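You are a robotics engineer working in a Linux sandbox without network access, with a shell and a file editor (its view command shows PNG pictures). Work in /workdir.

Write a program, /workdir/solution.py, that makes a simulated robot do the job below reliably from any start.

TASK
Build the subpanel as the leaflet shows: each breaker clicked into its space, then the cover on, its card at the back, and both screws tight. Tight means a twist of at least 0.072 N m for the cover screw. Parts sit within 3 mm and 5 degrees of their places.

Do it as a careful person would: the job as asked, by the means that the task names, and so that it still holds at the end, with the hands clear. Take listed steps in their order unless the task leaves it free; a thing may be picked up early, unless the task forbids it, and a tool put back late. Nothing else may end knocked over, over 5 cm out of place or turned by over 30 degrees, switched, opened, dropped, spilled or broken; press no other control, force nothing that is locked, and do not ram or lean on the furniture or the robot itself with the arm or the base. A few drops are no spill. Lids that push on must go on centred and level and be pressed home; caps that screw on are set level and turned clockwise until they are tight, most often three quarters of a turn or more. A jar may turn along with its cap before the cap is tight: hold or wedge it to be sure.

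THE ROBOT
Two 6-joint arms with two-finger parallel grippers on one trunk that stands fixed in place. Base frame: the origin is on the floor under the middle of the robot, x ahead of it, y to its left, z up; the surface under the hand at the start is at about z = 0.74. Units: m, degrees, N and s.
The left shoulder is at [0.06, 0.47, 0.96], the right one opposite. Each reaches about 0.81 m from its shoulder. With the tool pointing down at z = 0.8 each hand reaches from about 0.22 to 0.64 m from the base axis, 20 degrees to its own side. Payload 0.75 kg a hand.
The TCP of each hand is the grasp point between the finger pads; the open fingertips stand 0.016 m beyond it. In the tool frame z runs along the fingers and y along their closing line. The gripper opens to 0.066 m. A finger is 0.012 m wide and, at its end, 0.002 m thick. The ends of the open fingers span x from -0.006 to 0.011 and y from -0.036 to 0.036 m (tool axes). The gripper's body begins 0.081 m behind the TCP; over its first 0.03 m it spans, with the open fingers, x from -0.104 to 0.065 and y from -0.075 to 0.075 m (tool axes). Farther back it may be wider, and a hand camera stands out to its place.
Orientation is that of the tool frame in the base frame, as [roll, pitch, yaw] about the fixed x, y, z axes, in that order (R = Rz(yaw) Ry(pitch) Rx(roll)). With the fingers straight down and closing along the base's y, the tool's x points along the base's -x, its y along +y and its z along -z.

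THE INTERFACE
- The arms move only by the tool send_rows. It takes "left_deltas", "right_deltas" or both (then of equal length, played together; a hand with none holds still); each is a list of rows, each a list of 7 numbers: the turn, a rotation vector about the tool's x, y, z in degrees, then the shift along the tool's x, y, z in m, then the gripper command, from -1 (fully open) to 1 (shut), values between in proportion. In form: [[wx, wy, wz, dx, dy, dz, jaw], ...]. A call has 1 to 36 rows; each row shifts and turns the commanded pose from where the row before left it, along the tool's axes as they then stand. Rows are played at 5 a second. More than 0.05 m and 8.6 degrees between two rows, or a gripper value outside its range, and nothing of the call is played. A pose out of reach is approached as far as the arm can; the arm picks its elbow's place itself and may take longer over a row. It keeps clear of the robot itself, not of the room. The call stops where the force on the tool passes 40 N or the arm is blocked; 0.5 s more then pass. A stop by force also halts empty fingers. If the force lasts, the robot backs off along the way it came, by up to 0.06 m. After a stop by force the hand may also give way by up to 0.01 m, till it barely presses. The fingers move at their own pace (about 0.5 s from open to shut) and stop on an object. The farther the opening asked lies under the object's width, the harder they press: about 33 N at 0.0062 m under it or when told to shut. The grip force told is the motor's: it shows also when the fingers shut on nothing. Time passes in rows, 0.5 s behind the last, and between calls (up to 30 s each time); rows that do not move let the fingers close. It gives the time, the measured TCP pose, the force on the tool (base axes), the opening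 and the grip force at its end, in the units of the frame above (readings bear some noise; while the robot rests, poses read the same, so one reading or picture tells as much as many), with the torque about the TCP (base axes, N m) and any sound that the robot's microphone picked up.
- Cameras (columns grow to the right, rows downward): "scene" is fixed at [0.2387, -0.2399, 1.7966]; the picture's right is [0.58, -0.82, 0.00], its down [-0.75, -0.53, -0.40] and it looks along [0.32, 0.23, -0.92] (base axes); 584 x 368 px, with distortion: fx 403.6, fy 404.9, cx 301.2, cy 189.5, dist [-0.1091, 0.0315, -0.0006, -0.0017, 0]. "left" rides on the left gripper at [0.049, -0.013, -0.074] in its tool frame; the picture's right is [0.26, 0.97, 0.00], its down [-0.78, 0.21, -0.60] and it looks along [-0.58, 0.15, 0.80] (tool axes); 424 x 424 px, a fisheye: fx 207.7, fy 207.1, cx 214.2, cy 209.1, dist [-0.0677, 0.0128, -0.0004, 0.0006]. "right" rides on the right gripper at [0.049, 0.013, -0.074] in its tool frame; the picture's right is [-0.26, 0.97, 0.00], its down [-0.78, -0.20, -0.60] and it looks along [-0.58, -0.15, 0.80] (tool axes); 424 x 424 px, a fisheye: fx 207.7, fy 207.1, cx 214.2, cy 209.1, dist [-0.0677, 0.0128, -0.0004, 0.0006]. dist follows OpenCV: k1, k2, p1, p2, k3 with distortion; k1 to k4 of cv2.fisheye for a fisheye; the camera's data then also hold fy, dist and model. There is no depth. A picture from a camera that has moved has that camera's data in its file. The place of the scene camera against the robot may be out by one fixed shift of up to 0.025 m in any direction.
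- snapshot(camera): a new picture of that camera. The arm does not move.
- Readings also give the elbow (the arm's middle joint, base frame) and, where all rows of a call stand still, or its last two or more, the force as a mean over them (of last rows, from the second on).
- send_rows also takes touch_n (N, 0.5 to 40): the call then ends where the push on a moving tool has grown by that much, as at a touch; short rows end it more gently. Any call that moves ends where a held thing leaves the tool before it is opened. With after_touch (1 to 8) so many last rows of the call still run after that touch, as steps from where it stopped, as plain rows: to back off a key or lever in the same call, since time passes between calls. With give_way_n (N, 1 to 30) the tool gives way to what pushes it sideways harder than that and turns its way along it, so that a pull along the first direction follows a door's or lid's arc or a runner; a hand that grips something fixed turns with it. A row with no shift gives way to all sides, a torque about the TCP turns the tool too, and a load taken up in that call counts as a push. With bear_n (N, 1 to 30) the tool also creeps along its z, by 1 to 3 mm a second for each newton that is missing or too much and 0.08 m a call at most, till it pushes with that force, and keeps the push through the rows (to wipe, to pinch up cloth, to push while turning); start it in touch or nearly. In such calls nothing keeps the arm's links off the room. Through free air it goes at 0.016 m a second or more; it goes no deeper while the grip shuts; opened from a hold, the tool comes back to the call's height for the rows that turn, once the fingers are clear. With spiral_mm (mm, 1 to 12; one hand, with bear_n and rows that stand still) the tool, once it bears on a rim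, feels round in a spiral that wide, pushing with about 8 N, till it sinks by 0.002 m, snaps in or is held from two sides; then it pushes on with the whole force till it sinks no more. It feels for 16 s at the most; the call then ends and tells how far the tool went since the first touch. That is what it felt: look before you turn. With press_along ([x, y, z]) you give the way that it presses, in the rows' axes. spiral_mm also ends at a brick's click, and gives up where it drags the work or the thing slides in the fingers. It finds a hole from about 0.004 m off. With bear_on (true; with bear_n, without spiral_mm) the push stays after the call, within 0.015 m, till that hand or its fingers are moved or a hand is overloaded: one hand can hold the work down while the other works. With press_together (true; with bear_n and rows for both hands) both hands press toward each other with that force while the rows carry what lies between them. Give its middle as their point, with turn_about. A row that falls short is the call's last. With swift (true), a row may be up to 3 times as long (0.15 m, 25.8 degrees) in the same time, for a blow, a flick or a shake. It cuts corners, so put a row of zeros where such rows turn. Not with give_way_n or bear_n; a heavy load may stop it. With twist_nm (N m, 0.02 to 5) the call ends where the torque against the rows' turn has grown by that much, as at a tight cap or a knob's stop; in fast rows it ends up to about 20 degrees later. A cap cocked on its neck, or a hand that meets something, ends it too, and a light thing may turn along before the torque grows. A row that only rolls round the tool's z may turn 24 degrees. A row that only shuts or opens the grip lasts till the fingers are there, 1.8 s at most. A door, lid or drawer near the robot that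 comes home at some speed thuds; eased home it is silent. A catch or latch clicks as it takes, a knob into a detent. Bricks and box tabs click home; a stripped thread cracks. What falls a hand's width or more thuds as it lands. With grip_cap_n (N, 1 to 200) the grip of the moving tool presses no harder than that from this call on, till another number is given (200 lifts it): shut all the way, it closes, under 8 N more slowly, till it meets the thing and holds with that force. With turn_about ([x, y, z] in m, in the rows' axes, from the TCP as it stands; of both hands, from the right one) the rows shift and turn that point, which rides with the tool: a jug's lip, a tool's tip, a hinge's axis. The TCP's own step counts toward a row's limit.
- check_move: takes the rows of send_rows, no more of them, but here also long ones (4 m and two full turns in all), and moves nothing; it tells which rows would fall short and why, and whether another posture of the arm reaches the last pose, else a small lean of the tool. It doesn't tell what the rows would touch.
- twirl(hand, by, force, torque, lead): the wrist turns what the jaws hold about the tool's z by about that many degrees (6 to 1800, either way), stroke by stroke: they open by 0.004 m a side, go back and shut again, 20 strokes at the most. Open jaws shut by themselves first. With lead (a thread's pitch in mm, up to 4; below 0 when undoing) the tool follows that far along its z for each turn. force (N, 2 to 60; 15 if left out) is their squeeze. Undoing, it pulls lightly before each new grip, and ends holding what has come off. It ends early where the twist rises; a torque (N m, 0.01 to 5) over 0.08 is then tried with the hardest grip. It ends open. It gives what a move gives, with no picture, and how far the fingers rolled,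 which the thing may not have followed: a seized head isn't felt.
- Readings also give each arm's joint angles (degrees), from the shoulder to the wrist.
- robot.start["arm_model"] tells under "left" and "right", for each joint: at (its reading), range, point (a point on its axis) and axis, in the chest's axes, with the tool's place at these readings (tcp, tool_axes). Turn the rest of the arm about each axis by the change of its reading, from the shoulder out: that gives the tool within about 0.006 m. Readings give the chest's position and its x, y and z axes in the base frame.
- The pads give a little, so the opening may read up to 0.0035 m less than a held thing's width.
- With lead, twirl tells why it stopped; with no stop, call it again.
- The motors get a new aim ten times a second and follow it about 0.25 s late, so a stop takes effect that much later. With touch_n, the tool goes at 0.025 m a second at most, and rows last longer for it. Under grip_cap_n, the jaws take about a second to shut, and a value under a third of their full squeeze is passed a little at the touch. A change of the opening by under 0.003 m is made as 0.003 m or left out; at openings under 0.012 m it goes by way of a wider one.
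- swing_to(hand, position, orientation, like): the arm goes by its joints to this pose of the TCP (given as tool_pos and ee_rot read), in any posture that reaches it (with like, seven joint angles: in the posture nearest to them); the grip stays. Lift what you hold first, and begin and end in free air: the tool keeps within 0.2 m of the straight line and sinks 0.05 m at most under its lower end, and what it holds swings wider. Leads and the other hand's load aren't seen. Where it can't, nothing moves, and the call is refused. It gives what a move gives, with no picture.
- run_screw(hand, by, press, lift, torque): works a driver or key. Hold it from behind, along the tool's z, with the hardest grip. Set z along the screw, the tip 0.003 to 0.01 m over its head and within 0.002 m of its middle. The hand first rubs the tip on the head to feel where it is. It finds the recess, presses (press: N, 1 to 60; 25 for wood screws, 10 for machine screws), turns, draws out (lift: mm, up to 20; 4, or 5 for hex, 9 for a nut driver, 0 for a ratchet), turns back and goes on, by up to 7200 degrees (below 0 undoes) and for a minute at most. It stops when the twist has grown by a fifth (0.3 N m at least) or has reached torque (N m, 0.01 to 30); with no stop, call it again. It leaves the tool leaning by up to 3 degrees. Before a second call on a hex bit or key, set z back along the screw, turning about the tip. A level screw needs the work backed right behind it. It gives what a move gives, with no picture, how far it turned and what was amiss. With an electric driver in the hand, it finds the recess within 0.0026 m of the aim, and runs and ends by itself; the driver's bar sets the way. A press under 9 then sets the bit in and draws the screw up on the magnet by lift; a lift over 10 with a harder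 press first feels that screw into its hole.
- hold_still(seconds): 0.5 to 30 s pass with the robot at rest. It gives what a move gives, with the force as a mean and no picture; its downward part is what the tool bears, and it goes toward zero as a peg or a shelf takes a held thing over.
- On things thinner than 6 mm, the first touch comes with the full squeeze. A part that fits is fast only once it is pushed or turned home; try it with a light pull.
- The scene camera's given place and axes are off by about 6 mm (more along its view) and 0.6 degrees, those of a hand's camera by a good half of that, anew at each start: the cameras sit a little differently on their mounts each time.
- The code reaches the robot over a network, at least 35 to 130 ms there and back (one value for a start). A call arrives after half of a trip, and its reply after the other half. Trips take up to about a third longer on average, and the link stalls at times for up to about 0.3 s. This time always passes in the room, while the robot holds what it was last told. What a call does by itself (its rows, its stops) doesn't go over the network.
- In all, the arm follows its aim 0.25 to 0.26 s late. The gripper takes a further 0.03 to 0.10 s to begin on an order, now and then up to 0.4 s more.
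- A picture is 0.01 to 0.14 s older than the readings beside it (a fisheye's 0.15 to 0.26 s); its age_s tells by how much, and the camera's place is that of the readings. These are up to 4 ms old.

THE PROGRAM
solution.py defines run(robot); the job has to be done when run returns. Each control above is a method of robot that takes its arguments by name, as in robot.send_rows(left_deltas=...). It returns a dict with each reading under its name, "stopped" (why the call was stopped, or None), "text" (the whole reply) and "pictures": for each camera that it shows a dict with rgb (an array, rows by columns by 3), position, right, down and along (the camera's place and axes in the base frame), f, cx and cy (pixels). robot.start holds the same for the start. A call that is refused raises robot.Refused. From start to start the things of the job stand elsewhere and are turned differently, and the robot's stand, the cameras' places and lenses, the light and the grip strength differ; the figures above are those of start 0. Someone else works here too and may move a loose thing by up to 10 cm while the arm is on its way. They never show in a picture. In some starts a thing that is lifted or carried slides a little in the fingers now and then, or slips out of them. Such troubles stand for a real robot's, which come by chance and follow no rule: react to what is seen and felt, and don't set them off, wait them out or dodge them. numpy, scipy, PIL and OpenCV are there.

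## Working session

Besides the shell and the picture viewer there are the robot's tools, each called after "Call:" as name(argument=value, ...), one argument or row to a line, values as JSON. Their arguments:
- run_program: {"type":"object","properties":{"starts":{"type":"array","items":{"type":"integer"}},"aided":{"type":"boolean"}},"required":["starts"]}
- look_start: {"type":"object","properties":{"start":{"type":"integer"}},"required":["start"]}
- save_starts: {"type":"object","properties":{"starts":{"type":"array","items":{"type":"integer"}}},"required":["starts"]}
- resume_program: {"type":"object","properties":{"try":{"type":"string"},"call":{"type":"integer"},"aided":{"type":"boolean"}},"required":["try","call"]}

Start 0 reads:
t: 0.0
left_tool_pos: [0.3071, 0.1773, 1.0857]
left_ee_rot: [179.5, -0.3, 179.9]
left_contact_force: [0.6, 0.6, -1.0]
left_torque: [0.02, 0.0, 0.02]
left_width: 0.0659
left_grip_force: 0.1
left_joint angles: [49.8, 5.2, 0.0, 78.6, 0.0, 96.8, 49.7]
left_elbow: [0.116, 0.404, 1.253]
right_tool_pos: [0.3427, -0.0909, 1.0346]
right_ee_rot: [-179.3, -0.4, -180.0]
right_contact_force: [0.2, -0.3, -0.8]
right_torque: [-0.01, 0.02, -0.02]
right_width: 0.0659
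right_grip_force: 0.1
right_joint angles: [53.3, 24.1, 0.0, 61.2, 0.0, 95.6, 53.2]
right_elbow: [0.1648, -0.3279, 1.2101]
chest position: [0.0, 0.0001, 0.96]
chest axes: [[1.0, -0.0002, 0.0], [0.0002, 1.0, 0.0], [0.0, 0.0, 1.0]]
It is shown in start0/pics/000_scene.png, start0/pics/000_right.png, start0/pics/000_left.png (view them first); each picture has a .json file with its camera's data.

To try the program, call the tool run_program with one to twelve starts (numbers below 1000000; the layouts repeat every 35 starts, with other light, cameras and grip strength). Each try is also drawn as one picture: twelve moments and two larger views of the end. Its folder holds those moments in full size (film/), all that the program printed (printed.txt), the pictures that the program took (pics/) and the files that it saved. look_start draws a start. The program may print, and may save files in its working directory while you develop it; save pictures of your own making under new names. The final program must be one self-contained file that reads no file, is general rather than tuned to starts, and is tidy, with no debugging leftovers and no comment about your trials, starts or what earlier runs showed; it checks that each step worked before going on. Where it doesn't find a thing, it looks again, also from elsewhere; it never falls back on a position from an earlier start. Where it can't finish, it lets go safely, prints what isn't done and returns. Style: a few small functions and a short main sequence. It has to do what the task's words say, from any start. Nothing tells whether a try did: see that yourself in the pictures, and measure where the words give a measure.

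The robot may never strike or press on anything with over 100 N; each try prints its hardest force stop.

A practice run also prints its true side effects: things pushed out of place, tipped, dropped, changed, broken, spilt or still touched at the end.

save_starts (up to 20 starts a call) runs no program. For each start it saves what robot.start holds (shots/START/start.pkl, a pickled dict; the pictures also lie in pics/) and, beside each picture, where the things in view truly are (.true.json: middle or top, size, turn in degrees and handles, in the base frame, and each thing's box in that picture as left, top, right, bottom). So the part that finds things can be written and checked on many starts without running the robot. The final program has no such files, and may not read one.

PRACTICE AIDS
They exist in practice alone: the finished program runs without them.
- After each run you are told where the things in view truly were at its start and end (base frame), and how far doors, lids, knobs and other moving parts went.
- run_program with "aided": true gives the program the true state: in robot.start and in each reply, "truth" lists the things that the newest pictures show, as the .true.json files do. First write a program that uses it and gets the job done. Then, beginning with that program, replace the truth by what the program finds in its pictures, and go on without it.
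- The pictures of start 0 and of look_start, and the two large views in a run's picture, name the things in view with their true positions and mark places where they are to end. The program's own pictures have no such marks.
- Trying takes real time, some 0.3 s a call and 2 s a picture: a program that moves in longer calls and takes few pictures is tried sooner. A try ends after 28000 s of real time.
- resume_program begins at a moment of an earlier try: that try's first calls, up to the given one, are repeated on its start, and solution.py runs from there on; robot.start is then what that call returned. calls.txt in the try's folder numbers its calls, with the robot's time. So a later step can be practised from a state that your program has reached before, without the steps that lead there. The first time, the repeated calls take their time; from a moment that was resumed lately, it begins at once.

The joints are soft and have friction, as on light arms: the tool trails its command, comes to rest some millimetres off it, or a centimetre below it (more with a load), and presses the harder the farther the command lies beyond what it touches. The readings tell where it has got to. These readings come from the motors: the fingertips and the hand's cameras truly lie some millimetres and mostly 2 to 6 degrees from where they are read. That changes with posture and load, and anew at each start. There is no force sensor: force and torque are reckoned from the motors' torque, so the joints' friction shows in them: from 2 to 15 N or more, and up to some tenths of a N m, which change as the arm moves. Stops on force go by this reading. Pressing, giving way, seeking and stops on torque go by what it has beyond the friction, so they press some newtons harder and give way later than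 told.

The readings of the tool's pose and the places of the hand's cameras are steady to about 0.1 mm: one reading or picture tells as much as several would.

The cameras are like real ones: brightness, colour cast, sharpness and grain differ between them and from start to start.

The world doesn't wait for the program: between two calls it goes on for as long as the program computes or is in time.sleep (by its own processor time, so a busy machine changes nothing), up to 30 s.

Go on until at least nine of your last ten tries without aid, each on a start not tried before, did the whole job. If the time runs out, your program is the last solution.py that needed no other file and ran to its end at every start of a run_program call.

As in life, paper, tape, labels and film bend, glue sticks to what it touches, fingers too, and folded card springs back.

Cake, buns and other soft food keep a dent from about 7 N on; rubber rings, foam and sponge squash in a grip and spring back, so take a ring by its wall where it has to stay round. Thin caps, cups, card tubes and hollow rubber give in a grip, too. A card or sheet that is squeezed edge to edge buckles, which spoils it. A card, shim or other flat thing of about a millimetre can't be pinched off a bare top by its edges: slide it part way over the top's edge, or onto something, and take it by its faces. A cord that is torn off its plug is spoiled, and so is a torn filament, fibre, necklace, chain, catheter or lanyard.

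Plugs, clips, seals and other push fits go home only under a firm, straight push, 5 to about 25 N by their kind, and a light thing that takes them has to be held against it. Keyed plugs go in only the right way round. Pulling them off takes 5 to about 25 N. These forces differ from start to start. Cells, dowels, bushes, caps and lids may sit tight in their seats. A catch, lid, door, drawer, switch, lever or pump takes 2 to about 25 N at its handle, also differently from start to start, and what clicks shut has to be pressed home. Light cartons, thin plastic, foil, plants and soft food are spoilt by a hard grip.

```bash
cd /workdir; ls -laR . | head -50; cat start0/pics/*.json; nproc; free -g; python3 -c "import cv2, numpy, scipy, sys; print(cv2.__version__, numpy.__version__, scipy.__version__, sys.version)"
```

```text
.:
total 16
drwxr-xr-x  4 agent agent 4096 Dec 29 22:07 .
drwxr-xr-x 22 root  root  4096 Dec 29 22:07 ..
drwxr-xr-x  2 agent agent 4096 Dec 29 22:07 pics
drwxr-xr-x  3 agent agent 4096 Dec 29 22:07 start0

./pics:
total 8
drwxr-xr-x 2 agent agent 4096 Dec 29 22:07 .
drwxr-xr-x 4 agent agent 4096 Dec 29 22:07 ..

./start0:
total 12
drwxr-xr-x 3 agent agent 4096 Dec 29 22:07 .
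drwxr-xr-x 4 agent agent 4096 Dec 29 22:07 ..
drwxr-xr-x 2 agent agent 4096 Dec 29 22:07 pics

./start0/pics:
total 852
drwxr-xr-x 2 agent agent   4096 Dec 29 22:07 .
drwxr-xr-x 3 agent agent   4096 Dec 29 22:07 ..
-rw-r--r-- 1 agent agent    273 Jan  1  1970 000_left.json
-rw-r--r-- 1 agent agent 222656 Jan  1  1970 000_left.png
-rw-r--r-- 1 agent agent    277 Jan  1  1970 000_right.json
-rw-r--r-- 1 agent agent 237566 Jan  1  1970 000_right.png
-rw-r--r-- 1 agent agent    278 Jan  1  1970 000_scene.json
-rw-r--r-- 1 agent agent 387103 Jan  1  1970 000_scene.png
{"position": [0.2586, 0.1648, 1.1598], "right": [-0.2531, 0.9674, 0.0097], "down": [0.779, 0.1978, 0.595], "along": [0.5737, 0.1582, -0.8036], "f": 207.7, "cx": 214.2, "cy": 209.1, "fy": 207.1, "dist": [-0.0677, 0.0128, -0.0004, 0.0006], "model": "fisheye", "age_s": 0.184}{"position": [0.2952, -0.0771, 1.109], "right": [0.2558, 0.9666, -0.0127], "down": [0.7799, -0.1986, 0.5935], "along": [0.5711, -0.1618, -0.8047], "f": 207.7, "cx": 214.2, "cy": 209.1, "fy": 207.1, "dist": [-0.0677, 0.0128, -0.0004, 0.0006], "model": "fisheye", "age_s": 0.192}{"position": [0.2387, -0.2399, 1.7966], "right": [0.5753, -0.8179, 0.0], "down": [-0.7511, -0.5283, -0.396], "along": [0.3239, 0.2278, -0.9183], "f": 403.6, "cx": 301.2, "cy": 189.5, "fy": 404.9, "dist": [-0.1091, 0.0315, -0.0006, -0.0017, 0], "model": "radial", "age_s": 0.049}2
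               total        used        free      shared  buff/cache   available
Mem:               3           0           3           0           0           3
Swap:              0           0           0
4.12.0 2.3.5 1.16.1 3.13.15 (main, Aug  5 2026, 12:25:43) [GCC 15.3.0]
```

View /workdir/start0/pics/000_scene.png

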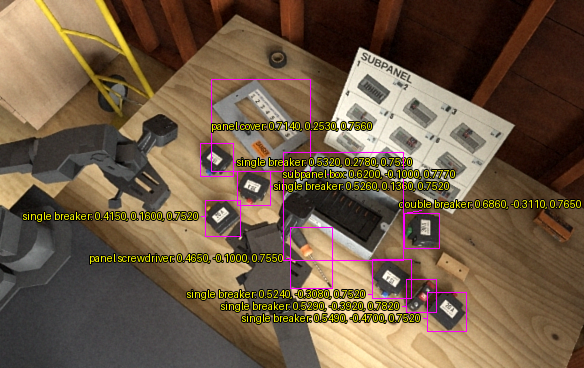

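View /workdir/start0/pics/000_right.png

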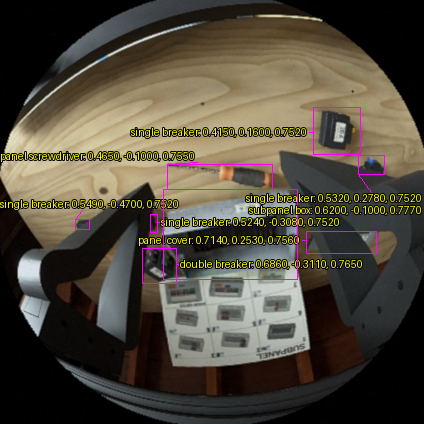

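View /workdir/start0/pics/000_left.png

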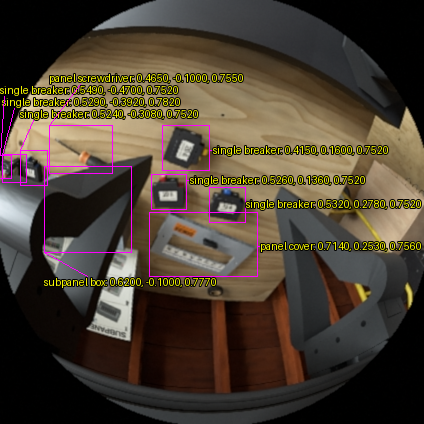

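Call:
save_starts(
  starts=[0,1,2,3,4,5,6,7,8,9,10,11,12,13,14,15,16,17,18,19],
)

```text
shots/0: start.pkl, pics/000_scene.true.json, pics/000_right.true.json, pics/000_left.true.json
shots/1: start.pkl, pics/000_scene.true.json, pics/000_right.true.json, pics/000_left.true.json
shots/2: start.pkl, pics/000_scene.true.json, pics/000_right.true.json, pics/000_left.true.json
shots/3: start.pkl, pics/000_scene.true.json, pics/000_right.true.json, pics/000_left.true.json
shots/4: start.pkl, pics/000_scene.true.json, pics/000_right.true.json, pics/000_left.true.json
shots/5: start.pkl, pics/000_scene.true.json, pics/000_right.true.json, pics/000_left.true.json
shots/6: start.pkl, pics/000_scene.true.json, pics/000_right.true.json, pics/000_left.true.json
shots/7: start.pkl, pics/000_scene.true.json, pics/000_right.true.json, pics/000_left.true.json
shots/8: start.pkl, pics/000_scene.true.json, pics/000_right.true.json, pics/000_left.true.json
shots/9: start.pkl, pics/000_scene.true.json, pics/000_right.true.json, pics/000_left.true.json
shots/10: start.pkl, pics/000_scene.true.json, pics/000_right.true.json, pics/000_left.true.json
shots/11: start.pkl, pics/000_scene.true.json, pics/000_right.true.json, pics/000_left.true.json
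shots/12: start.pkl, pics/000_scene.true.json, pics/000_right.true.json, pics/000_left.true.json
shots/13: start.pkl, pics/000_scene.true.json, pics/000_right.true.json, pics/000_left.true.json
shots/14: start.pkl, pics/000_scene.true.json, pics/000_right.true.json, pics/000_left.true.json
shots/15: start.pkl, pics/000_scene.true.json, pics/000_right.true.json, pics/000_left.true.json
shots/16: start.pkl, pics/000_scene.true.json, pics/000_right.true.json, pics/000_left.true.json
shots/17: start.pkl, pics/000_scene.true.json, pics/000_right.true.json, pics/000_left.true.json
shots/18: start.pkl, pics/000_scene.true.json, pics/000_right.true.json, pics/000_left.true.json
shots/19: start.pkl, pics/000_scene.true.json, pics/000_right.true.json, pics/000_left.true.json
```

```bash
cd /workdir; ls -R shots/0; cat shots/0/pics/000_scene.true.json; python3 -c "
import pickle
s=pickle.load(open('shots/0/start.pkl','rb'))
for k,v in s.items():
    if k=='pictures':
        for c,p in v.items(): print(c,{a:(b if a!='rgb' else b.shape) for a,b in p.items()})
    else: print(k,v)
"
```

```text
shots/0:
pics
start.pkl

shots/0/pics:
000_left.json
000_left.png
000_left.true.json
000_right.json
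000_right.png
000_right.true.json
000_scene.json
000_scene.png
000_scene.true.json
{"time_s": 0.0, "things": [{"name": "panel cover", "centre": [0.714, 0.253, 0.756], "size": [0.278, 0.168, 0.033], "yaw": -107.0, "tilt": 0, "foot_top_z": [0.74, 0.773], "box": [211, 79, 310, 171]}, {"name": "double breaker", "centre": [0.686, -0.311, 0.765], "size": [0.05, 0.076, 0.083], "yaw": -64.0, "tilt": 90, "foot_top_z": [0.74, 0.79], "box": [404, 213, 439, 248]}, {"name": "single breaker", "centre": [0.526, 0.136, 0.752], "size": [0.025, 0.076, 0.083], "yaw": 10.0, "tilt": 90, "foot_top_z": [0.74, 0.765], "box": [237, 171, 270, 205]}, {"name": "single breaker", "centre": [0.524, -0.308, 0.752], "size": [0.025, 0.076, 0.083], "yaw": -4.0, "tilt": 90, "foot_top_z": [0.74, 0.765], "box": [372, 259, 411, 298]}, {"name": "single breaker", "centre": [0.415, 0.16, 0.752], "size": [0.025, 0.076, 0.083], "yaw": -102.0, "tilt": 90, "foot_top_z": [0.74, 0.765], "box": [205, 200, 240, 236]}, {"name": "single breaker", "centre": [0.529, -0.392, 0.782], "size": [0.025, 0.076, 0.083], "yaw": -98.0, "tilt": 0, "foot_top_z": [0.74, 0.823], "box": [406, 279, 436, 312]}, {"name": "single breaker", "centre": [0.532, 0.278, 0.752], "size": [0.025, 0.076, 0.083], "yaw": -2.0, "tilt": 90, "foot_top_z": [0.74, 0.765], "box": [200, 143, 233, 176]}, {"name": "single breaker", "centre": [0.549, -0.47, 0.752], "size": [0.025, 0.076, 0.083], "yaw": 169.0, "tilt": 90, "foot_top_z": [0.74, 0.765], "box": [427, 292, 466, 331]}, {"name": "panel screwdriver", "centre": [0.465, -0.1, 0.755], "size": [0.204, 0.034, 0.031], "yaw": -112.0, "tilt": 0, "foot_top_z": [0.74, 0.771], "handles": [[0.485, -0.048, 0.755]], "box": [290, 227, 332, 288]}, {"name": "subpanel box", "centre": [0.62, -0.1, 0.777], "size": [0.27, 0.16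, 0.074], "yaw": -90.0, "tilt": 0, "foot_top_z": [0.74, 0.814], "box": [283, 152, 403, 260]}]}stopped None
text t: 0.0
left_tool_pos: [0.3071, 0.1773, 1.0857]
left_ee_rot: [179.5, -0.3, 179.9]
left_contact_force: [0.6, 0.6, -1.0]
left_torque: [0.02, 0.0, 0.02]
left_width: 0.0659
left_grip_force: 0.1
left_joint angles: [49.8, 5.2, 0.0, 78.6, 0.0, 96.8, 49.7]
left_elbow: [0.116, 0.404, 1.253]
right_tool_pos: [0.3427, -0.0909, 1.0346]
right_ee_rot: [-179.3, -0.4, -180.0]
right_contact_force: [0.2, -0.3, -0.8]
right_torque: [-0.01, 0.02, -0.02]
right_width: 0.0659
right_grip_force: 0.1
right_joint angles: [53.3, 24.1, 0.0, 61.2, 0.0, 95.6, 53.2]
right_elbow: [0.1648, -0.3279, 1.2101]
chest position: [0.0, 0.0001, 0.96]
chest axes: [[1.0, -0.0002, 0.0], [0.0002, 1.0, 0.0], [0.0, 0.0, 1.0]]
t 0.0
left_tool_pos [0.3071, 0.1773, 1.0857]
left_ee_rot [179.5, -0.3, 179.9]
left_contact_force [0.6, 0.6, -1.0]
left_torque [0.02, 0.0, 0.02]
left_width 0.0659
left_grip_force 0.1
left_joint angles [49.8, 5.2, 0.0, 78.6, 0.0, 96.8, 49.7]
left_elbow [0.116, 0.404, 1.253]
right_tool_pos [0.3427, -0.0909, 1.0346]
right_ee_rot [-179.3, -0.4, -180.0]
right_contact_force [0.2, -0.3, -0.8]
right_torque [-0.01, 0.02, -0.02]
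right_width 0.0659
right_grip_force 0.1
right_joint angles [53.3, 24.1, 0.0, 61.2, 0.0, 95.6, 53.2]
right_elbow [0.1648, -0.3279, 1.2101]
chest position [0.0, 0.0001, 0.96]
chest axes [[1.0, -0.0002, 0.0], [0.0002, 1.0, 0.0], [0.0, 0.0, 1.0]]
scene {'position': array([ 0.2387, -0.2399,  1.7966]), 'right': array([ 0.5753, -0.8179,  0.    ]), 'down': array([-0.7511, -0.5283, -0.396 ]), 'along': array([ 0.3239,  0.2278, -0.9183]), 'f': 403.6, 'cx': 301.2, 'cy': 189.5, 'fy': 404.9, 'dist': array([-0.1091,  0.0315, -0.0006, -0.0017,  0.    ]), 'model': 'radial', 'age_s': 0.049, 'rgb': (368, 584, 3)}
right {'position': array([ 0.2952, -0.0771,  1.109 ]), 'right': array([ 0.2558,  0.9666, -0.0127]), 'down': array([ 0.7799, -0.1986,  0.5935]), 'along': array([ 0.5711, -0.1618, -0.8047]), 'f': 207.7, 'cx': 214.2, 'cy': 209.1, 'fy': 207.1, 'dist': array([-0.0677,  0.0128, -0.0004,  0.0006]), 'model': 'fisheye', 'age_s': 0.192, 'rgb': (424, 424, 3)}
left {'position': array([0.2586, 0.1648, 1.1598]), 'right': array([-0.2531,  0.9674,  0.0097]), 'down': array([0.779 , 0.1978, 0.595 ]), 'along': array([ 0.5737,  0.1582, -0.8036]), 'f': 207.7, 'cx': 214.2, 'cy': 209.1, 'fy': 207.1, 'dist': array([-0.0677,  0.0128, -0.0004,  0.0006]), 'model': 'fisheye', 'age_s': 0.184, 'rgb': (424, 424, 3)}
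arm_model {'left': {'at': [49.85, 5.25, 0.0, 78.59, -0.03, 96.76, 49.69], 'range': [[-175.0, 175.0], [-104.0, 70.0], [0.0, 0.0], [2.0, 178.0], [-175.0, 175.0], [-105.0, 126.0], [-175.0, 175.0]], 'point': [[0.06, 0.47, -0.048], [0.06, 0.47, 0.0], [0.06, 0.47, 0.0], [0.1159, 0.4037, 0.2933], [0.2441, 0.2517, 0.3148], [0.3083, 0.1757, 0.3255], [0.3076, 0.1766, 0.2207]], 'axis': [[0.0, 0.0, -1.0], [0.7643, 0.6448, 0.0], [0.0, 0.0, 0.0], [0.7643, 0.6448, 0.0], [-0.6411, 0.7599, -0.1073], [0.7643, 0.6449, 0.0006], [0.0063, -0.0083, 0.9999]], 'slides': [False, False, False, False, False, False, False], 'tcp': [0.3071, 0.1774, 0.1258], 'tool_axes': [[-1.0, 0.0018, 0.0055], [0.0019, 1.0, 0.0083], [-0.0055, 0.0083, -1.0]]}, 'right': {'at': [53.33, 24.07, 0.0, 61.18, -0.02, 95.59, 53.22], 'range': [[-175.0, 175.0], [-104.0, 70.0], [0.0, 0.0], [2.0, 178.0], [-175.0, 175.0], [-105.0, 126.0], [-175.0, 175.0]], 'point': [[0.06, -0.47, -0.0481], [0.06, -0.47, 0.0], [0.06, -0.47, 0.0], [0.1656, -0.3282, 0.2496], [0.2846, -0.1684, 0.2662], [0.3441, -0.0885, 0.2744], [0.3432, -0.0897, 0.1697]], 'axis': [[0.0, 0.0, 1.0], [-0.802, 0.5973, 0.0], [0.0, 0.0, 0.0], [-0.802, 0.5973, 0.0], [0.5952, 0.7993, 0.0828], [-0.802, 0.5973, -0.0003], [-0.0085, -0.012, -0.9999]], 'slides': [False, False, False, False, False, False, False], 'tcp': [0.3425, -0.0909, 0.0747], 'tool_axes': [[-1.0, -0.001, 0.0077], [-0.0011, 0.9999, -0.012], [-0.0077, -0.012, -0.9999]]}}
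```

Call:
save_starts(
  starts=[20,21,22,23,24,25,26,27,28,29,30,31,32,33,34],
)

```text
shots/20: start.pkl, pics/000_scene.true.json, pics/000_right.true.json, pics/000_left.true.json
shots/21: start.pkl, pics/000_scene.true.json, pics/000_right.true.json, pics/000_left.true.json
shots/22: start.pkl, pics/000_scene.true.json, pics/000_right.true.json, pics/000_left.true.json
shots/23: start.pkl, pics/000_scene.true.json, pics/000_right.true.json, pics/000_left.true.json
shots/24: start.pkl, pics/000_scene.true.json, pics/000_right.true.json, pics/000_left.true.json
shots/25: start.pkl, pics/000_scene.true.json, pics/000_right.true.json, pics/000_left.true.json
shots/26: start.pkl, pics/000_scene.true.json, pics/000_right.true.json, pics/000_left.true.json
shots/27: start.pkl, pics/000_scene.true.json, pics/000_right.true.json, pics/000_left.true.json
shots/28: start.pkl, pics/000_scene.true.json, pics/000_right.true.json, pics/000_left.true.json
shots/29: start.pkl, pics/000_scene.true.json, pics/000_right.true.json, pics/000_left.true.json
shots/30: start.pkl, pics/000_scene.true.json, pics/000_right.true.json, pics/000_left.true.json
shots/31: start.pkl, pics/000_scene.true.json, pics/000_right.true.json, pics/000_left.true.json
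shots/32: start.pkl, pics/000_scene.true.json, pics/000_right.true.json, pics/000_left.true.json
shots/33: start.pkl, pics/000_scene.true.json, pics/000_right.true.json, pics/000_left.true.json
shots/34: start.pkl, pics/000_scene.true.json, pics/000_right.true.json, pics/000_left.true.json
```

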